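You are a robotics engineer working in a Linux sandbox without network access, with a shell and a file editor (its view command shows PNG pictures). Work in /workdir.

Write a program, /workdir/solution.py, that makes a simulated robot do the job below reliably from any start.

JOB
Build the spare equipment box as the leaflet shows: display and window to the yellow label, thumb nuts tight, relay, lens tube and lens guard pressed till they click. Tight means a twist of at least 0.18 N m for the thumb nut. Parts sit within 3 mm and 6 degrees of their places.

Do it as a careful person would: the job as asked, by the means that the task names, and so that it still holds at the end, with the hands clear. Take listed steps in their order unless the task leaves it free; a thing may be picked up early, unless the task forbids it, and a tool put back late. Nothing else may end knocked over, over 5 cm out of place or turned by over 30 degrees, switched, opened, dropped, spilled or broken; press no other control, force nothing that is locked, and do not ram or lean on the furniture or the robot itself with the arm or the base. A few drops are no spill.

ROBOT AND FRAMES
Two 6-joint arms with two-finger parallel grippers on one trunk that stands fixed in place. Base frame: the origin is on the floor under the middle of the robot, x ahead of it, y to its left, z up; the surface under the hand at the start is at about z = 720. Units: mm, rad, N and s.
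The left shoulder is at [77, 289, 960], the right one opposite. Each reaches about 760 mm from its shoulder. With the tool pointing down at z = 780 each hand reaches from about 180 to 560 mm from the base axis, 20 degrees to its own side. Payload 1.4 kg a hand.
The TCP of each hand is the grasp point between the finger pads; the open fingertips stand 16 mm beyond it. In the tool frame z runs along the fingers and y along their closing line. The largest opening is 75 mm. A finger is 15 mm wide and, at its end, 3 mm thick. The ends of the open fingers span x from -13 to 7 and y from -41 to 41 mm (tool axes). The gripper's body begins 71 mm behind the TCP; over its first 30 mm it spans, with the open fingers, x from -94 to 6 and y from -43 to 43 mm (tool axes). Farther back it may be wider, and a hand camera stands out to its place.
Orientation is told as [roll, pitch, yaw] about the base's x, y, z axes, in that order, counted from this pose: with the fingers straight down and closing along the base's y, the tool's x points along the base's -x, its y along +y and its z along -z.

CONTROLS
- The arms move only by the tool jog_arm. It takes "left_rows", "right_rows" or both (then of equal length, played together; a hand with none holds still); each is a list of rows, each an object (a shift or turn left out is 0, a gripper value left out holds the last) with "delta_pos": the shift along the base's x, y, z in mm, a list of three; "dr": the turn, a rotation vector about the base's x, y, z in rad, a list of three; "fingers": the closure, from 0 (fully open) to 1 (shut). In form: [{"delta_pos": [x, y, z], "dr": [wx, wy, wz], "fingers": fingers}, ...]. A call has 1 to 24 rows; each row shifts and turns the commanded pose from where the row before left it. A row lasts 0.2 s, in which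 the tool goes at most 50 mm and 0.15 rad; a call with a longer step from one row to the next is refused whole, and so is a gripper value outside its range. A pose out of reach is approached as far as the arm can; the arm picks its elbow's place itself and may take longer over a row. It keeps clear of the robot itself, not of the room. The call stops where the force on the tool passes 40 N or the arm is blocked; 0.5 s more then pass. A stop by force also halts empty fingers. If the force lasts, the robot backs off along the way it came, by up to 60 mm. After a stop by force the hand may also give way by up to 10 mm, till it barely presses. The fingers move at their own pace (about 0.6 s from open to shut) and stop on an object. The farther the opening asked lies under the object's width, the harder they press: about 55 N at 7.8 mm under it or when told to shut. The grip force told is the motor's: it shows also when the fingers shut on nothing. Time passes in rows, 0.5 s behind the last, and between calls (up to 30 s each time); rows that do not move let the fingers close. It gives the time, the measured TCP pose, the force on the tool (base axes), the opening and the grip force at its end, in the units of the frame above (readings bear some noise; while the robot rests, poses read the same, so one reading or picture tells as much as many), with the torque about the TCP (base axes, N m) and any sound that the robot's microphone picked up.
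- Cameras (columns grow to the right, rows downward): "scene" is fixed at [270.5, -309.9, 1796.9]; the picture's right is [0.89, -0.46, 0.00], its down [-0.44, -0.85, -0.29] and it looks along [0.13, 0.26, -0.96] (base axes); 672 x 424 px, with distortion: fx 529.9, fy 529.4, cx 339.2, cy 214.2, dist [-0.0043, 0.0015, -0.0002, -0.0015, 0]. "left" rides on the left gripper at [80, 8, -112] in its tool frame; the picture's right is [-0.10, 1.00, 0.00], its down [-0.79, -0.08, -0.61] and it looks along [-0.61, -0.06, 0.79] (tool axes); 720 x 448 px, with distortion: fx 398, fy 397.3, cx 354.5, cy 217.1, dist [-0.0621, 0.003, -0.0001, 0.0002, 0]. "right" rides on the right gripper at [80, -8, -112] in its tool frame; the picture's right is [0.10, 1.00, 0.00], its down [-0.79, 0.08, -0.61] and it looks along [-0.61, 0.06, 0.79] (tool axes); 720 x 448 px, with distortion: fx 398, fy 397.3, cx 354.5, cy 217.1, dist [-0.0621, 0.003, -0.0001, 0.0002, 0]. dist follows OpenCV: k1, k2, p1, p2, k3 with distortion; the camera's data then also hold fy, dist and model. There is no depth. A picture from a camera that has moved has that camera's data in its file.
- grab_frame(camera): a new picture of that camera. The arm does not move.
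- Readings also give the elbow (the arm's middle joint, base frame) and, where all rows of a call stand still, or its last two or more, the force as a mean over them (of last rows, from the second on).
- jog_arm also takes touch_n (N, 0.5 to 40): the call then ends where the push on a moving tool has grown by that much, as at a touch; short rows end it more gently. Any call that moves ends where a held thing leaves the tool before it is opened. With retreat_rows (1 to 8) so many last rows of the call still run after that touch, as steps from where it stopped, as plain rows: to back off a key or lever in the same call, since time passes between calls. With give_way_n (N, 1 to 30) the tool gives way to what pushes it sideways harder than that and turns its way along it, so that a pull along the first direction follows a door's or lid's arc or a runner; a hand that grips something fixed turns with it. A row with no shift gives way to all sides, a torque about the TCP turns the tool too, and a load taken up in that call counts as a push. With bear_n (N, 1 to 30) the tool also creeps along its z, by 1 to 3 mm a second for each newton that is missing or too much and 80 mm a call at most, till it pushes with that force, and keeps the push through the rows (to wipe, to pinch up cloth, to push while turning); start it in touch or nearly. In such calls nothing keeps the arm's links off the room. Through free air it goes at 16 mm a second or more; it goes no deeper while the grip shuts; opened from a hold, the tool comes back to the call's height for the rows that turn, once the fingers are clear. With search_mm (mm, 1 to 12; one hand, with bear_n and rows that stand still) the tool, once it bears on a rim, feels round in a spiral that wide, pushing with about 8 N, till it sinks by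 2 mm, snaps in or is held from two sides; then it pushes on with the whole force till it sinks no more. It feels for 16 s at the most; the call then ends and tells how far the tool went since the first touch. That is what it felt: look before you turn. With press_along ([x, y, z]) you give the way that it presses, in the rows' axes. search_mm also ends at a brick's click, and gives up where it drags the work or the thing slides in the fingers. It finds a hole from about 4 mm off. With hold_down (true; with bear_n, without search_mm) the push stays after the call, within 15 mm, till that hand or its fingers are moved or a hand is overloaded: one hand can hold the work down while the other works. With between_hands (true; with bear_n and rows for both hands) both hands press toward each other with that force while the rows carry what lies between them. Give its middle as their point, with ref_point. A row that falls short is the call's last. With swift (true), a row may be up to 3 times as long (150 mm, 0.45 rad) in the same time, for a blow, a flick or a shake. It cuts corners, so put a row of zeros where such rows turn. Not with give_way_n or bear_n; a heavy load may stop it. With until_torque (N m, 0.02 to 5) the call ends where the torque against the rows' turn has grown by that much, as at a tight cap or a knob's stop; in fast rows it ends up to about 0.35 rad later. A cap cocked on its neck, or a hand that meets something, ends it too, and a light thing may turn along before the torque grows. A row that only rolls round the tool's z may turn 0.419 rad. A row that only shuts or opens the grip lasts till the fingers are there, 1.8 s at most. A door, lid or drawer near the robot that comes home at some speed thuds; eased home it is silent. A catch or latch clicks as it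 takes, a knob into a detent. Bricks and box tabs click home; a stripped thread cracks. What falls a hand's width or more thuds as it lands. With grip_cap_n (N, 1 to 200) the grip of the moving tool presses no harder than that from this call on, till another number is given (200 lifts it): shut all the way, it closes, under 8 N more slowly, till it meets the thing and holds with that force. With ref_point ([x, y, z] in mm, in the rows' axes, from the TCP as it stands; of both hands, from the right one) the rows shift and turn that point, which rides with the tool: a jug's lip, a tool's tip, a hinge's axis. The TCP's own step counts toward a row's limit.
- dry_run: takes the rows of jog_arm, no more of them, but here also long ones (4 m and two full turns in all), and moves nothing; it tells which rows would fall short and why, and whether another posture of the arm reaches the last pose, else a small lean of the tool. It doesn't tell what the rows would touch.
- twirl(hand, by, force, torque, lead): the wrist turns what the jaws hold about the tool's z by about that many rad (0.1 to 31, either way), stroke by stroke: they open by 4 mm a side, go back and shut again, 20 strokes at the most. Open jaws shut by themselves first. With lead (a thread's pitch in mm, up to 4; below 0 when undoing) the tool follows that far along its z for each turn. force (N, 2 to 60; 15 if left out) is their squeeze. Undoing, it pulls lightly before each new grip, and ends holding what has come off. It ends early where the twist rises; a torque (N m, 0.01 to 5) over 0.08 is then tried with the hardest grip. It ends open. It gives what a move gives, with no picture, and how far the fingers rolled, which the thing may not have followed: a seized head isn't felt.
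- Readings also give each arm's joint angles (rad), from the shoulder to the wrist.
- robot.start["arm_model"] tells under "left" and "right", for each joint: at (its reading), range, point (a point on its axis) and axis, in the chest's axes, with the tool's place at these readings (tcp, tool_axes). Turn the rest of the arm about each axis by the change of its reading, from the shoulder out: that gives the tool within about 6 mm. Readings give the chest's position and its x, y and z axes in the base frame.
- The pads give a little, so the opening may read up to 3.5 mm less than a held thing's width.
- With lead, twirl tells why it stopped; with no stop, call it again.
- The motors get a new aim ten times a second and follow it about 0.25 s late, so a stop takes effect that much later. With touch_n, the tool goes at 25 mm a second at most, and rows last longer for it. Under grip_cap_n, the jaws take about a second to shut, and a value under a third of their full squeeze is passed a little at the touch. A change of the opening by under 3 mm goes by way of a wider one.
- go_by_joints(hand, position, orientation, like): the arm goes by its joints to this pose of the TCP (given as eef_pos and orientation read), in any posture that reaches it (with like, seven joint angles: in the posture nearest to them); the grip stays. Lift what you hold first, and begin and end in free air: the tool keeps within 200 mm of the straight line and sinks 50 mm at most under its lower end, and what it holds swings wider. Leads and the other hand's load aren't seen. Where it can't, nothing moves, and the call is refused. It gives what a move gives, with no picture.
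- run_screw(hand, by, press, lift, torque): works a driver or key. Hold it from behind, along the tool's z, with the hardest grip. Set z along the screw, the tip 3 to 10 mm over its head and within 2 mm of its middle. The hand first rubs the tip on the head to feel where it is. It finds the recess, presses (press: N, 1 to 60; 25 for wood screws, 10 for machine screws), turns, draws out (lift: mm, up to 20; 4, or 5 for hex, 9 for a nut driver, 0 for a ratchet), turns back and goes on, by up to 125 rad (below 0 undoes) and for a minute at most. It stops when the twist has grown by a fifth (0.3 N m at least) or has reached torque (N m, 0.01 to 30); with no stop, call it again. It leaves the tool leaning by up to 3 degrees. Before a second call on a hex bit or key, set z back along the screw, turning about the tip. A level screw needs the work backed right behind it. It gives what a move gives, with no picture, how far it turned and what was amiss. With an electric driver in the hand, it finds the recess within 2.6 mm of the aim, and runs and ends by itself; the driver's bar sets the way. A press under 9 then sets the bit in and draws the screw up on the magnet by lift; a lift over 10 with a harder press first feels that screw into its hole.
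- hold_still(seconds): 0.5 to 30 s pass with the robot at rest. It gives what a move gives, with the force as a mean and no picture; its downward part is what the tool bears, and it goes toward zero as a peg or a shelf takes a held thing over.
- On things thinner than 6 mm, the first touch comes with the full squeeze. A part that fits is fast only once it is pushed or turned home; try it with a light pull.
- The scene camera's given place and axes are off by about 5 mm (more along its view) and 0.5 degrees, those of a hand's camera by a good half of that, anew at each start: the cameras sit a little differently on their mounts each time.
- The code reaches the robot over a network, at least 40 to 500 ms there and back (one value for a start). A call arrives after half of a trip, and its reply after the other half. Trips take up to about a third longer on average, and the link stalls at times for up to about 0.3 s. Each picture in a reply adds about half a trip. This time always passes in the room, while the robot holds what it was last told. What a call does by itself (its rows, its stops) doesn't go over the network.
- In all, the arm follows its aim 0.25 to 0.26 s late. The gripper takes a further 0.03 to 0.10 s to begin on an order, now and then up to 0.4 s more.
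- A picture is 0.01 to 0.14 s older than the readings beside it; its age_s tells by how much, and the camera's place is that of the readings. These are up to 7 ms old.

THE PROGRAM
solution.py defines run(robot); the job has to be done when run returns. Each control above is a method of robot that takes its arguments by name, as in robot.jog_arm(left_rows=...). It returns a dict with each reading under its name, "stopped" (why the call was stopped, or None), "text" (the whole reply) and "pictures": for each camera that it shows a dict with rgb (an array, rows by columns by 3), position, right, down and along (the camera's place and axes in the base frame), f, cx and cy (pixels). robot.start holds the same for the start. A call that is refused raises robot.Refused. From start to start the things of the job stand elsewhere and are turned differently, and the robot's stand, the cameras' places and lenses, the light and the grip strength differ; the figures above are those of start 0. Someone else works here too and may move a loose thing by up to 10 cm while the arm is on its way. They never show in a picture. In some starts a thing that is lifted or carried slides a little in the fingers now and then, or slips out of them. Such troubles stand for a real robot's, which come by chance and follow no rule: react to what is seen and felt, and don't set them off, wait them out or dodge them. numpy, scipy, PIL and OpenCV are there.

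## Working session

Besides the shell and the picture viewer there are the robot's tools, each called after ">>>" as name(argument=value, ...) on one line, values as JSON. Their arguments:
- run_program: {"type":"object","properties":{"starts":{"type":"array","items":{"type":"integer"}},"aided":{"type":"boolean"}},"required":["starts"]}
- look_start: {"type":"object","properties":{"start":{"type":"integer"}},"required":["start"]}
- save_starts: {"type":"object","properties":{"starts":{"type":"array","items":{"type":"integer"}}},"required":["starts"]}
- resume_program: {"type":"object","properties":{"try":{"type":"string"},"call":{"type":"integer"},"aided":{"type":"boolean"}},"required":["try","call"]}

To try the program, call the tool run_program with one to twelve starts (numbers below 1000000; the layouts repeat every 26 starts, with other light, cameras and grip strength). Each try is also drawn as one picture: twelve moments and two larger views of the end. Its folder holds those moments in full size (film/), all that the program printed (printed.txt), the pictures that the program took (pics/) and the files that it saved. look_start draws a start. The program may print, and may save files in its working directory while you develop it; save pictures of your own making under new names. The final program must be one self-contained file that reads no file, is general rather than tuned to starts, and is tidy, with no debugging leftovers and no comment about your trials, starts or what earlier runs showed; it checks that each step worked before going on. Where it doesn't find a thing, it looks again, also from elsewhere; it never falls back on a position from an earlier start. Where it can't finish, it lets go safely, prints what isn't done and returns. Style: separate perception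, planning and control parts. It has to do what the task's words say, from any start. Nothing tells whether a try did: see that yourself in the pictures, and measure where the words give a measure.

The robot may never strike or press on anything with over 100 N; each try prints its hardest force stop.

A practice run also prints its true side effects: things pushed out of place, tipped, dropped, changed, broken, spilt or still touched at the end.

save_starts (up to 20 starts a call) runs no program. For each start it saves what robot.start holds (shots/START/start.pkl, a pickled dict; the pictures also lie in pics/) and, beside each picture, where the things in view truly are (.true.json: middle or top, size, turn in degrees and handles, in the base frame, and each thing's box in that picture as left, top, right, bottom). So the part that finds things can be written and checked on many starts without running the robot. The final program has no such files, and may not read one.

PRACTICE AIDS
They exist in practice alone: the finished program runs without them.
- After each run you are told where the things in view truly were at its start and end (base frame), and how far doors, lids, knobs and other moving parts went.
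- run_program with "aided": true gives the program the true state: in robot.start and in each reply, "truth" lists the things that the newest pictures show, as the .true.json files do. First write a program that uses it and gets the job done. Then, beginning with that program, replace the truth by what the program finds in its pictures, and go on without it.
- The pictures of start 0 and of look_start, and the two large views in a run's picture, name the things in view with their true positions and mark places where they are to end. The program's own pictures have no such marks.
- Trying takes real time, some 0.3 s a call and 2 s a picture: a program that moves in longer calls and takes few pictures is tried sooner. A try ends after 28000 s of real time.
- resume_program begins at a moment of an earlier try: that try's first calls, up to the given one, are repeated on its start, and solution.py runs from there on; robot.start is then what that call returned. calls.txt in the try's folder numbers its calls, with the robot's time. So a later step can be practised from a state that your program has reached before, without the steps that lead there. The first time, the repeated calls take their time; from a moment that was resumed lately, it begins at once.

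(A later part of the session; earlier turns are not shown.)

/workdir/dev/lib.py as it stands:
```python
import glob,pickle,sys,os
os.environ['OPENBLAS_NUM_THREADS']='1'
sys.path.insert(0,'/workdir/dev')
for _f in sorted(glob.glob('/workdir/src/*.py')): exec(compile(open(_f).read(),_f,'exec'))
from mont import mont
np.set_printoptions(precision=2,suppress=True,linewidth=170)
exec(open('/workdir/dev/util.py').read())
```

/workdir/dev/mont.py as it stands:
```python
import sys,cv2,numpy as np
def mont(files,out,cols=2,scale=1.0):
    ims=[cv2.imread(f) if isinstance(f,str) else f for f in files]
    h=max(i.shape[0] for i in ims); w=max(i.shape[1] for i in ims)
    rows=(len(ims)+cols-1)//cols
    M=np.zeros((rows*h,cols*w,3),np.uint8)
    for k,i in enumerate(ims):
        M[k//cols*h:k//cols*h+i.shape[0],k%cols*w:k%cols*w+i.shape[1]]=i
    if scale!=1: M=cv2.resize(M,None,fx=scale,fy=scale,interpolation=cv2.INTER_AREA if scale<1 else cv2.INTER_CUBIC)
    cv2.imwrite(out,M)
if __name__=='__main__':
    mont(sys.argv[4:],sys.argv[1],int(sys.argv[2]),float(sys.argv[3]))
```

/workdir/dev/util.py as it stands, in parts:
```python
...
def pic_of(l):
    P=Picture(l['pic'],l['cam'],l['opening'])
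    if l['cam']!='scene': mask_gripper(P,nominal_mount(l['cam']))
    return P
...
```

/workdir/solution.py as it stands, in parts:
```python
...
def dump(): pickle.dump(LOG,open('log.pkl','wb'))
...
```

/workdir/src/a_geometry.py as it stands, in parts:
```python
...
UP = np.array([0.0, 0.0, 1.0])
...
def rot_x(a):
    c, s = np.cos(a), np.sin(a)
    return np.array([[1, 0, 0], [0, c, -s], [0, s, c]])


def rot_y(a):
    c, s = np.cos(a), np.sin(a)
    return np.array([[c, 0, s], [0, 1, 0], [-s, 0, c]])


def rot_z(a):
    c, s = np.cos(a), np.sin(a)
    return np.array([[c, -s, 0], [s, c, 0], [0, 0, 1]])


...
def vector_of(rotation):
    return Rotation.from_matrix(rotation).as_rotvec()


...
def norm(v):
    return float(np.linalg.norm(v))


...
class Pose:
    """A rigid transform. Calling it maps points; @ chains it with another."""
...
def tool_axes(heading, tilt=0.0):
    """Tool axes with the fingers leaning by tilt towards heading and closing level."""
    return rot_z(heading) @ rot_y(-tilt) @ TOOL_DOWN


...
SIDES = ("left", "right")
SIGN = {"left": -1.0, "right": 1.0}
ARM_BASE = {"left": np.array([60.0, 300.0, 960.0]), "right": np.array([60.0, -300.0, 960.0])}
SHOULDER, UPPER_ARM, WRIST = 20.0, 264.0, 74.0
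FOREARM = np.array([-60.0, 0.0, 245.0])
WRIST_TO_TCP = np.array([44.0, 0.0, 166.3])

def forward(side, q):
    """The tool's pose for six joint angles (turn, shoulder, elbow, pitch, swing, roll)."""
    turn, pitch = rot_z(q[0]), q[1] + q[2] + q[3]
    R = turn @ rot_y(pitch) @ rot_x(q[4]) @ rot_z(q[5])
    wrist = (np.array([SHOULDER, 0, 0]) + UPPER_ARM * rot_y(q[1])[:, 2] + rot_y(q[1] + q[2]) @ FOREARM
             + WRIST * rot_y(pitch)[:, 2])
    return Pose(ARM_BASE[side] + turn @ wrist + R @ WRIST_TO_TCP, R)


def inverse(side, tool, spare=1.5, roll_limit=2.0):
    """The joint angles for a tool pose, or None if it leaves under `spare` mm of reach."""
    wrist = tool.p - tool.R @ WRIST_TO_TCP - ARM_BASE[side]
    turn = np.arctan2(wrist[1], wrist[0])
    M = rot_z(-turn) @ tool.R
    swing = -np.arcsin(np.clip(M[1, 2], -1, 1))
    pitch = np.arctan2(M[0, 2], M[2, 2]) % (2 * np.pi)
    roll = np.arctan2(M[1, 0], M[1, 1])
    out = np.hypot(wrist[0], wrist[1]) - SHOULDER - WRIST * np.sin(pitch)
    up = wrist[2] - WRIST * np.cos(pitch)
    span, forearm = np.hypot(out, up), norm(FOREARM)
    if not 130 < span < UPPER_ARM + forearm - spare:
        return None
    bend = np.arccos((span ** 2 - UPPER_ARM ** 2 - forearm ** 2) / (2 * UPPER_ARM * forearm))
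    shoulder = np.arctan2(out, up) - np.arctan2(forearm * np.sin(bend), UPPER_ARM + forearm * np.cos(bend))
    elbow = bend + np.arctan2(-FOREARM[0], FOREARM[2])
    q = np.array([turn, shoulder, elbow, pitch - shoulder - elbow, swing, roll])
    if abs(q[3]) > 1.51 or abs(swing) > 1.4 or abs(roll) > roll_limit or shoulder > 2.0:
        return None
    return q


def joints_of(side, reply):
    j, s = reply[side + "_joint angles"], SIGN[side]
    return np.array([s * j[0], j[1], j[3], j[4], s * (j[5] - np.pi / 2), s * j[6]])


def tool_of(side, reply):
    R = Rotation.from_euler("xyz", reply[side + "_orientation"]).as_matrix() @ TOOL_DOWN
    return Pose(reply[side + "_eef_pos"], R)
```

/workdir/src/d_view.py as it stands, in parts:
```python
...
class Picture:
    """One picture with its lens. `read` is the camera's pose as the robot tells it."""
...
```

```bash
cd /workdir
python3 - <<'E'
exec(open('/workdir/dev/lib.py').read())
import json
for s in range(26):
    d=pickle.load(open(f'shots/{s}/start.pkl','rb'))
    t=json.load(open(f'shots/{s}/pics/000_scene.true.json'))['things']
    r=[forward(sd,joints_of(sd,d)).p-tool_of(sd,d).p for sd in SIDES]
    if s==0: print([k for k in d])
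    print(s,d.get('chest position'),np.round(d['chest axes'][0],3),min(x['foot_top_z'][0] for x in t),np.round(r[0],1),np.round(r[1],1),np.round(d['left_eef_pos']),np.round(d['right_eef_pos']),[ (x['centre'][:2],x['yaw']) for x in t if 'bracket' in x['name']])
E
```

```text
['stopped', 'text', 't', 'left_eef_pos', 'left_orientation', 'left_ft_force', 'left_moment', 'left_opening', 'left_grip_force', 'left_joint angles', 'left_elbow', 'right_eef_pos', 'right_orientation', 'right_ft_force', 'right_moment', 'right_opening', 'right_grip_force', 'right_joint angles', 'right_elbow', 'chest position', 'chest axes', 'pictures', 'arm_model']
0 [-0.1, 0.2, 960.0] [ 1. -0.  0.] 720.0 [ 0.2  0.7 -0.1] [-0.   0.2  0.1] [315. 108. 985.] [ 288. -169. 1008.] [([516.0, -27.0], -75.0)]
1 [0.0, 0.1, 959.8] [ 1. -0.  0.] 720.0 [-0.4  0.2  0.2] [ 0.3 -0.   0.1] [362. 157. 948.] [ 310. -122.  948.] [([500.0, 33.0], -89.0)]
2 [0.1, -0.1, 960.1] [1. 0. 0.] 720.0 [ 0.3 -0.  -0. ] [ 0.1 -0.1  0.3] [292. 164. 980.] [323. -88. 949.] [([597.0, -18.0], -145.0)]
3 [-0.0, 0.2, 960.0] [ 1. -0.  0.] 720.0 [0.3 0.1 0.4] [-0.1  0.1  0.1] [311. 120. 949.] [ 309. -126.  949.] [([616.0, -40.0], 175.0)]
4 [-0.1, 0.0, 960.2] [ 1. -0.  0.] 720.0 [-0.1  0.4 -0.2] [ 0.2  0.2 -0.1] [273.  24. 947.] [ 344. -374.  948.] [([531.0, -150.0], -92.0)]
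5 [-0.1, 0.2, 959.9] [ 1. -0.  0.] 720.0 [ 0.1 -0.  -0.2] [0.4 0.2 0. ] [328.  68. 948.] [ 349. -253.  948.] [([512.0, -97.0], -93.0)]
6 [0.0, 0.1, 960.1] [ 1. -0.  0.] 720.0 [-0.5  0.1 -0.1] [-0.3 -0.3 -0.3] [372. 454. 947.] [ 328. -220.  989.] [([561.0, -114.0], -21.0)]
7 [0.0, -0.1, 960.0] [ 1. -0.  0.] 720.0 [0.  0.3 0.2] [ 0.5 -0.2 -0.2] [313. 115. 985.] [ 343. -196.  979.] [([632.0, -81.0], -89.0)]
8 [-0.1, -0.0, 960.1] [ 1. -0.  0.] 720.0 [ 0.5 -0.1  0.1] [-0.1  0.4 -0.2] [320.  95. 969.] [ 302. -141.  999.] [([530.0, -42.0], -90.0)]
9 [-0.0, -0.0, 959.9] [ 1. -0.  0.] 720.0 [-0.   0.1  0.2] [ 0.2  0.  -0.1] [364. 475. 948.] [ 339. -203.  983.] [([562.0, -135.0], -88.0)]
10 [0.0, -0.0, 960.0] [ 1. -0.  0.] 720.0 [-0.2  0.3 -0.2] [0.  0.4 0.3] [272. 446. 995.] [ 297. -152. 1022.] [([528.0, -1.0], -88.0)]
11 [-0.2, 0.0, 960.0] [1. 0. 0.] 720.0 [ 0.4 -0.1  0.1] [-0.2 -0.1 -0.2] [311. 123. 948.] [ 252. -105. 1019.] [([501.0, 19.0], -90.0)]
12 [-0.0, -0.1, 959.9] [ 1. -0.  0.] 720.0 [-0.1  0.7  0.1] [-0.6  0.1  0. ] [273. 442. 981.] [ 340. -201.  969.] [([608.0, 13.0], -175.0)]
13 [-0.1, 0.1, 959.9] [ 1. -0.  0.] 720.0 [-0.1  0.4 -0.2] [0.4 0.5 0.1] [296. 402. 977.] [ 284. -274.  947.] [([556.0, -75.0], -85.0)]
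14 [-0.1, -0.2, 960.0] [ 1. -0.  0.] 720.0 [-0.  -0.2 -0.3] [-0.   0.1  0.1] [ 283.  177. 1010.] [326. -76. 948.] [([530.0, 8.0], -90.0)]
15 [-0.0, -0.1, 960.3] [ 1. -0.  0.] 720.0 [-0.3 -0.2 -0.5] [ 0.3  0.2 -0. ] [370. 459. 945.] [ 341. -200.  948.] [([534.0, -160.0], -87.0)]
16 [-0.1, -0.0, 959.9] [ 1. -0.  0.] 720.0 [-0.2 -0.1 -0.1] [0.2 0.  0.2] [321.  93. 976.] [ 359. -214.  949.] [([560.0, -32.0], -148.0)]
17 [-0.0, -0.1, 960.0] [ 1. -0.  0.] 720.0 [-0.2  0.  -0.3] [0.  0.3 0.1] [328.  68. 948.] [ 294. -159.  994.] [([632.0, -134.0], -75.0)]
18 [0.0, -0.1, 959.9] [ 1. -0.  0.] 720.0 [ 0.1  0.3 -0.4] [ 0.3 -0.1 -0.4] [ 308.  129. 1005.] [ 319. -102.  948.] [([537.0, 5.0], -84.0)]
19 [0.1, -0.1, 960.2] [ 1. -0.  0.] 720.0 [-0.3  0.5  0.2] [ 0.4 -0.   0.1] [377. 445. 948.] [ 329. -316.  984.] [([580.0, -69.0], 90.0)]
20 [0.2, -0.0, 960.1] [1. 0. 0.] 720.0 [-0.5  0.2 -0.2] [-0.2  0.1  0.3] [315. 348. 947.] [ 286. -316.  948.] [([509.0, -194.0], 173.0)]
21 [0.2, -0.1, 960.0] [ 1. -0.  0.] 720.0 [-0.2  0.8  0.2] [ 0.1  0.1 -0. ] [304. 387. 947.] [ 276. -283.  948.] [([600.0, -132.0], -180.0)]
22 [-0.0, 0.1, 960.1] [ 1. -0.  0.] 720.0 [ 0.   0.1 -0.1] [-0.1  0.4 -0.2] [ 263.   74. 1004.] [ 310. -125.  990.] [([525.0, -43.0], -96.0)]
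23 [0.0, -0.1, 960.1] [ 1. -0.  0.] 720.0 [-0.1  0.1  0.4] [ 0.2 -0.  -0. ] [ 258.   92. 1017.] [ 334. -211.  949.] [([645.0, -13.0], 119.0)]
24 [-0.1, -0.0, 960.0] [ 1. -0.  0.] 720.0 [-0.  -0.3  0.5] [0.1 0.2 0. ] [334. 212. 948.] [ 351. -494.  948.] [([515.0, 33.0], -98.0)]
25 [-0.1, -0.1, 959.9] [ 1. -0.  0.] 720.0 [-0.2  0.   0. ] [ 0.3 -0.2  0. ] [328. 220. 971.] [ 353. -485.  947.] [([519.0, 12.0], 91.0)]
```

```bash
cd /workdir && python3 - <<'E'
exec(open('/workdir/dev/lib.py').read())
for sd in SIDES:
    A=[]
    for s in range(26):
        d=pickle.load(open(f'shots/{s}/start.pkl','rb'))
        P=Picture(d['pictures'][sd],sd,75); M=tool_of(sd,d).inv()@P.read
        A.append(np.r_[M.p,np.degrees(vector_of(M.R)),P.focal,P.centre,P.dist[0]])
    A=np.array(A); print(A.mean(0)); print(A.std(0))
    print(Rotation.from_rotvec(np.radians(A.mean(0)[3:6])).as_euler('zyx',degrees=True),Rotation.from_rotvec(np.radians(A.mean(0)[3:6])).as_euler('ZYZ',degrees=True))
ims=[]
for s in (0,3,5,8,11,14):
    d=pickle.load(open(f'shots/{s}/start.pkl','rb')); ims.append(d['pictures']['right']['rgb'][...,::-1])
mont(ims,'view/m.png',3,0.8)
E
```

```text
[  80.13    7.93 -111.84  -28.47  -31.37   91.78  398.    397.3   354.5   217.1    -0.06]
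[0.96 0.96 0.18 0.08 0.07 0.06 0.   0.   0.   0.   0.  ]
[ 97.08 -37.55   4.31] [-174.42   37.76  -89.97]
[  80.04   -7.92 -111.45  -30.59  -27.71   81.1   398.    397.3   354.5   217.1    -0.06]
[0.36 0.36 0.13 0.07 0.06 0.06 0.   0.   0.   0.   0.  ]
[ 82.94 -37.54  -4.34] [174.37  37.75 -89.96]
```

View /workdir/view/m.png

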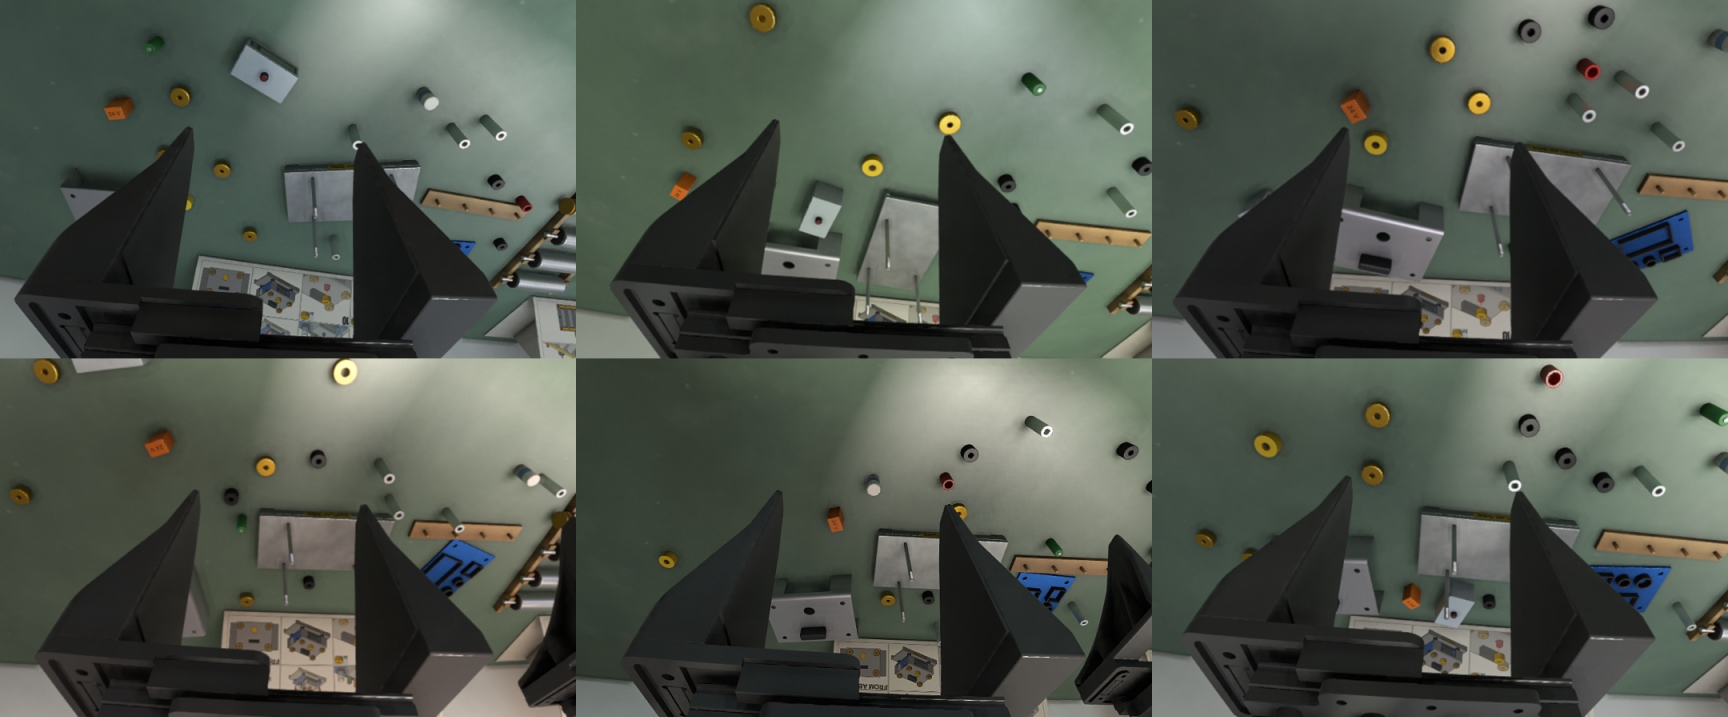

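```bash
cd /workdir && python3 - <<'E'
exec(open('/workdir/dev/lib.py').read())
for s in range(0,26,2):
    d=pickle.load(open(f'shots/{s}/start.pkl','rb'))
    print(s,[(tool_of(sd,d).inv()@Picture(d['pictures'][sd],sd,75).read).p.round(1) for sd in SIDES])
for f in ('007_start13','007_start7','009_start39'):
    L=pickle.load(open(f'runs/{f}/log.pkl','rb'))
    A=np.array([(Pose(l['p'],l['R']).inv()@pic_of(l).read).p for l in L if l['cam']=='right']); print(f,np.median(A,0),A.std(0))
print({k:v for k,v in d['pictures']['left'].items() if k!='rgb'})
E
```

```text
0 [array([  79.5,    6.8, -111.9]), array([  79.7,   -7.4, -111.4])]
2 [array([  79.5,    7. , -111.7]), array([  79.6,   -7.7, -111.6])]
4 [array([  81.3,    7.2, -111.8]), array([  79.8,   -8.4, -111.4])]
6 [array([  80.2,    9.2, -111.9]), array([  80.2,   -7.9, -111.3])]
8 [array([  80.3,    6.3, -112. ]), array([  79.6,   -7.6, -111.4])]
10 [array([  81.5,    7.1, -112.3]), array([  79.8,   -8.1, -111.5])]
12 [array([  81. ,    9. , -111.5]), array([  80.4,   -8.3, -111.6])]
14 [array([  79. ,    6.9, -111.6]), array([  80. ,   -7.8, -111.2])]
16 [array([  80.5,    9.4, -112. ]), array([  81. ,   -8.2, -111.3])]
18 [array([  79.3,    8.7, -111.6]), array([  80.4,   -7.7, -111.4])]
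20 [array([  79.2,    9. , -111.9]), array([  80.5,   -7.6, -111.5])]
22 [array([  79.3,    7. , -111.9]), array([  79.9,   -7.8, -111.3])]
24 [array([  79.3,    8.1, -111.8]), array([  80.1,   -7.9, -111.6])]
007_start13 [  79.68   -7.86 -111.35] [0.22 0.22 0.19]
007_start7 [  80.42   -8.02 -111.48] [0.26 0.3  0.22]
009_start39 [  79.6    -7.41 -111.4 ] [0.21 0.23 0.18]
{'position': array([ 254.5,  220.1, 1059.1]), 'right': array([0.1 , 0.99, 0.  ]), 'down': array([ 0.78, -0.08,  0.62]), 'along': array([ 0.61, -0.06, -0.79]), 'f': 398.0, 'cx': 354.5, 'cy': 217.1, 'fy': 397.3, 'dist': array([-0.06,  0.  , -0.  ,  0.  ,  0.  ]), 'model': 'radial', 'age_s': 0.037}
```

```bash
cd /workdir && python3 - <<'E'
s=open('src/a_geometry.py').read()
s=s.replace('''def joints_of(side, reply):''','''def joint_twists(side, q, centre):
    """The tool's twist about centre for each joint's turn: an array 6 x 6, one column a joint."""
    turn, pitch = rot_z(q[0]), rot_z(q[0]) @ rot_y(q[1] + q[2] + q[3])
    points = arm_points(side, q)
    axes = np.array([UP, turn[:, 1], turn[:, 1], turn[:, 1], pitch[:, 0], pitch @ rot_x(q[4])[:, 2]])
    return np.vstack([np.cross(axes, centre - points[[0, 1, 2, 3, 4, 4]]).T, axes.T])


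def polar_tool(side, bearing, radius, z, tilt=0.0, roll=0.0):
    """A tool pose told from the arm's first axis. Bearing and roll count towards the other arm."""
    bearing, roll = SIGN[side] * bearing, SIGN[side] * roll
    place = ARM_BASE[side][:2] + radius * np.array([np.cos(bearing), np.sin(bearing)])
    return Pose((*place, z), tool_axes(bearing + roll, tilt))


def joints_of(side, reply):''')
old=s[s.index('def forward(side, q):'):s.index('def inverse(')]
s=s.replace(old,'''def arm_points(side, q):
    """The first axis, shoulder, elbow, pitch joint and wrist for six joint angles."""
    links = np.array([(0, 0, 0), (SHOULDER, 0, 0), UPPER_ARM * rot_y(q[1])[:, 2], rot_y(q[1] + q[2]) @ FOREARM,
                      WRIST * rot_y(q[1] + q[2] + q[3])[:, 2]])
    return ARM_BASE[side] + np.cumsum(links, 0) @ rot_z(q[0]).T


def forward(side, q):
    """The tool's pose for six joint angles (turn, shoulder, elbow, pitch, swing, roll)."""
    R = rot_z(q[0]) @ rot_y(q[1] + q[2] + q[3]) @ rot_x(q[4]) @ rot_z(q[5])
    return Pose(arm_points(side, q)[-1] + R @ WRIST_TO_TCP, R)


''')
open('src/a_geometry.py','w').write(s)
E
cat > dev/survey0.py <<'E'
import pickle
LOG=[]
VIEWS=[(0.95,230,980,0,0),(0.15,230,980,0,0),(-0.65,230,980,0,0),(-0.45,380,950,0.25,0),(-0.35,520,900,0.55,0),(0.1,520,900,0.55,0),(0.1,380,950,0.25,0),
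 (0.15,420,910,0.0,1.3),(0.6,380,950,0.25,0),(0.55,520,900,0.55,0),(0.6,420,910,0.0,-1.3),(0.9,330,930,0.3,0.6)]
PARK=(-0.9,250,980)
class A:
    def __init__(s,r,side): s.r=r; s.side=side; s.o=r.start; s.q=joints_of(side,s.o); s.c=tool_of(side,s.o)
    def go(s,T,fingers=None):
        q1=inverse(s.side,T); assert q1 is not None
        for n in range(1,200):
            P=[s.c]+[forward(s.side,s.q+(q1-s.q)*(1-np.cos(np.pi*k/n))/2) for k in range(1,n+1)]
            rows=[{'delta_pos':list(b.p-a.p),'dr':list(vector_of(b.R@a.R.T))} for a,b in zip(P,P[1:])]
            if all(norm(r['delta_pos'])<45 and norm(r['dr'])<0.14 for r in rows): break
        if fingers is not None: rows[0]['fingers']=fingers
        for i in range(0,n,24): s.o=s.r.jog_arm(**{s.side+'_rows':rows[i:i+24]})
        s.q=q1; s.c=T
        if s.o['stopped'] or 'out of reach' in s.o['text']: print(s.o['text'][-300:])
    def look(s,cam=None):
        cam=cam or s.side; o=s.r.grab_frame(camera=cam)
        LOG.append(dict(cam=cam,pic=o['pictures'][cam],truth=o.get('truth'),opening=s.o[s.side+'_opening'],cmd=(s.c.p,s.c.R),o={k:v for k,v in s.o.items() if k not in('pictures','truth')}))
def run(robot):
    arms=[A(robot,s) for s in SIDES]
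    for a in arms: a.go(polar_tool(a.side,*PARK),1)
    arms[0].look('scene')
    for a in arms:
        for v in VIEWS: a.go(polar_tool(a.side,*v)); a.look()
        a.go(polar_tool(a.side,*PARK))
    pickle.dump((dict(robot.start),LOG),open('log.pkl','wb'))
E
cat src/a_geometry.py dev/survey0.py > solution.py; python3 - <<'E'
exec(open('/workdir/solution.py').read())
np.set_printoptions(precision=2,suppress=True)
for v in VIEWS: print(v,inverse('right',polar_tool('right',*v),spare=5))
E
df -h /workdir | tail -1
```

```text
(0.95, 230, 980, 0, 0) [ 0.95  0.01  1.82  1.32 -0.   -0.  ]
(0.15, 230, 980, 0, 0) [ 0.15  0.01  1.82  1.32 -0.    0.  ]
(-0.65, 230, 980, 0, 0) [-0.65  0.01  1.82  1.32 -0.    0.  ]
(-0.45, 380, 950, 0.25, 0) [-0.45  0.35  1.51  1.03 -0.   -0.  ]
(-0.35, 520, 900, 0.55, 0) [-0.35  0.66  1.31  0.62 -0.   -0.  ]
(0.1, 520, 900, 0.55, 0) [ 0.1   0.66  1.31  0.62 -0.   -0.  ]
(0.1, 380, 950, 0.25, 0) [ 0.1   0.35  1.51  1.03 -0.   -0.  ]
(0.15, 420, 910, 0.0, 1.3) [ 0.25  0.66  1.22  1.26 -0.   -1.2 ]
(0.6, 380, 950, 0.25, 0) [ 0.6   0.35  1.51  1.03 -0.    0.  ]
(0.55, 520, 900, 0.55, 0) [0.55 0.66 1.31 0.62 0.   0.  ]
(0.6, 420, 910, 0.0, -1.3) [ 0.5   0.66  1.22  1.26 -0.    1.2 ]
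(0.9, 330, 930, 0.3, 0.6) [ 0.89  0.15  1.86  0.89 -0.17 -0.59]
/dev/vda        252G  1.9G   80G   3% /
```

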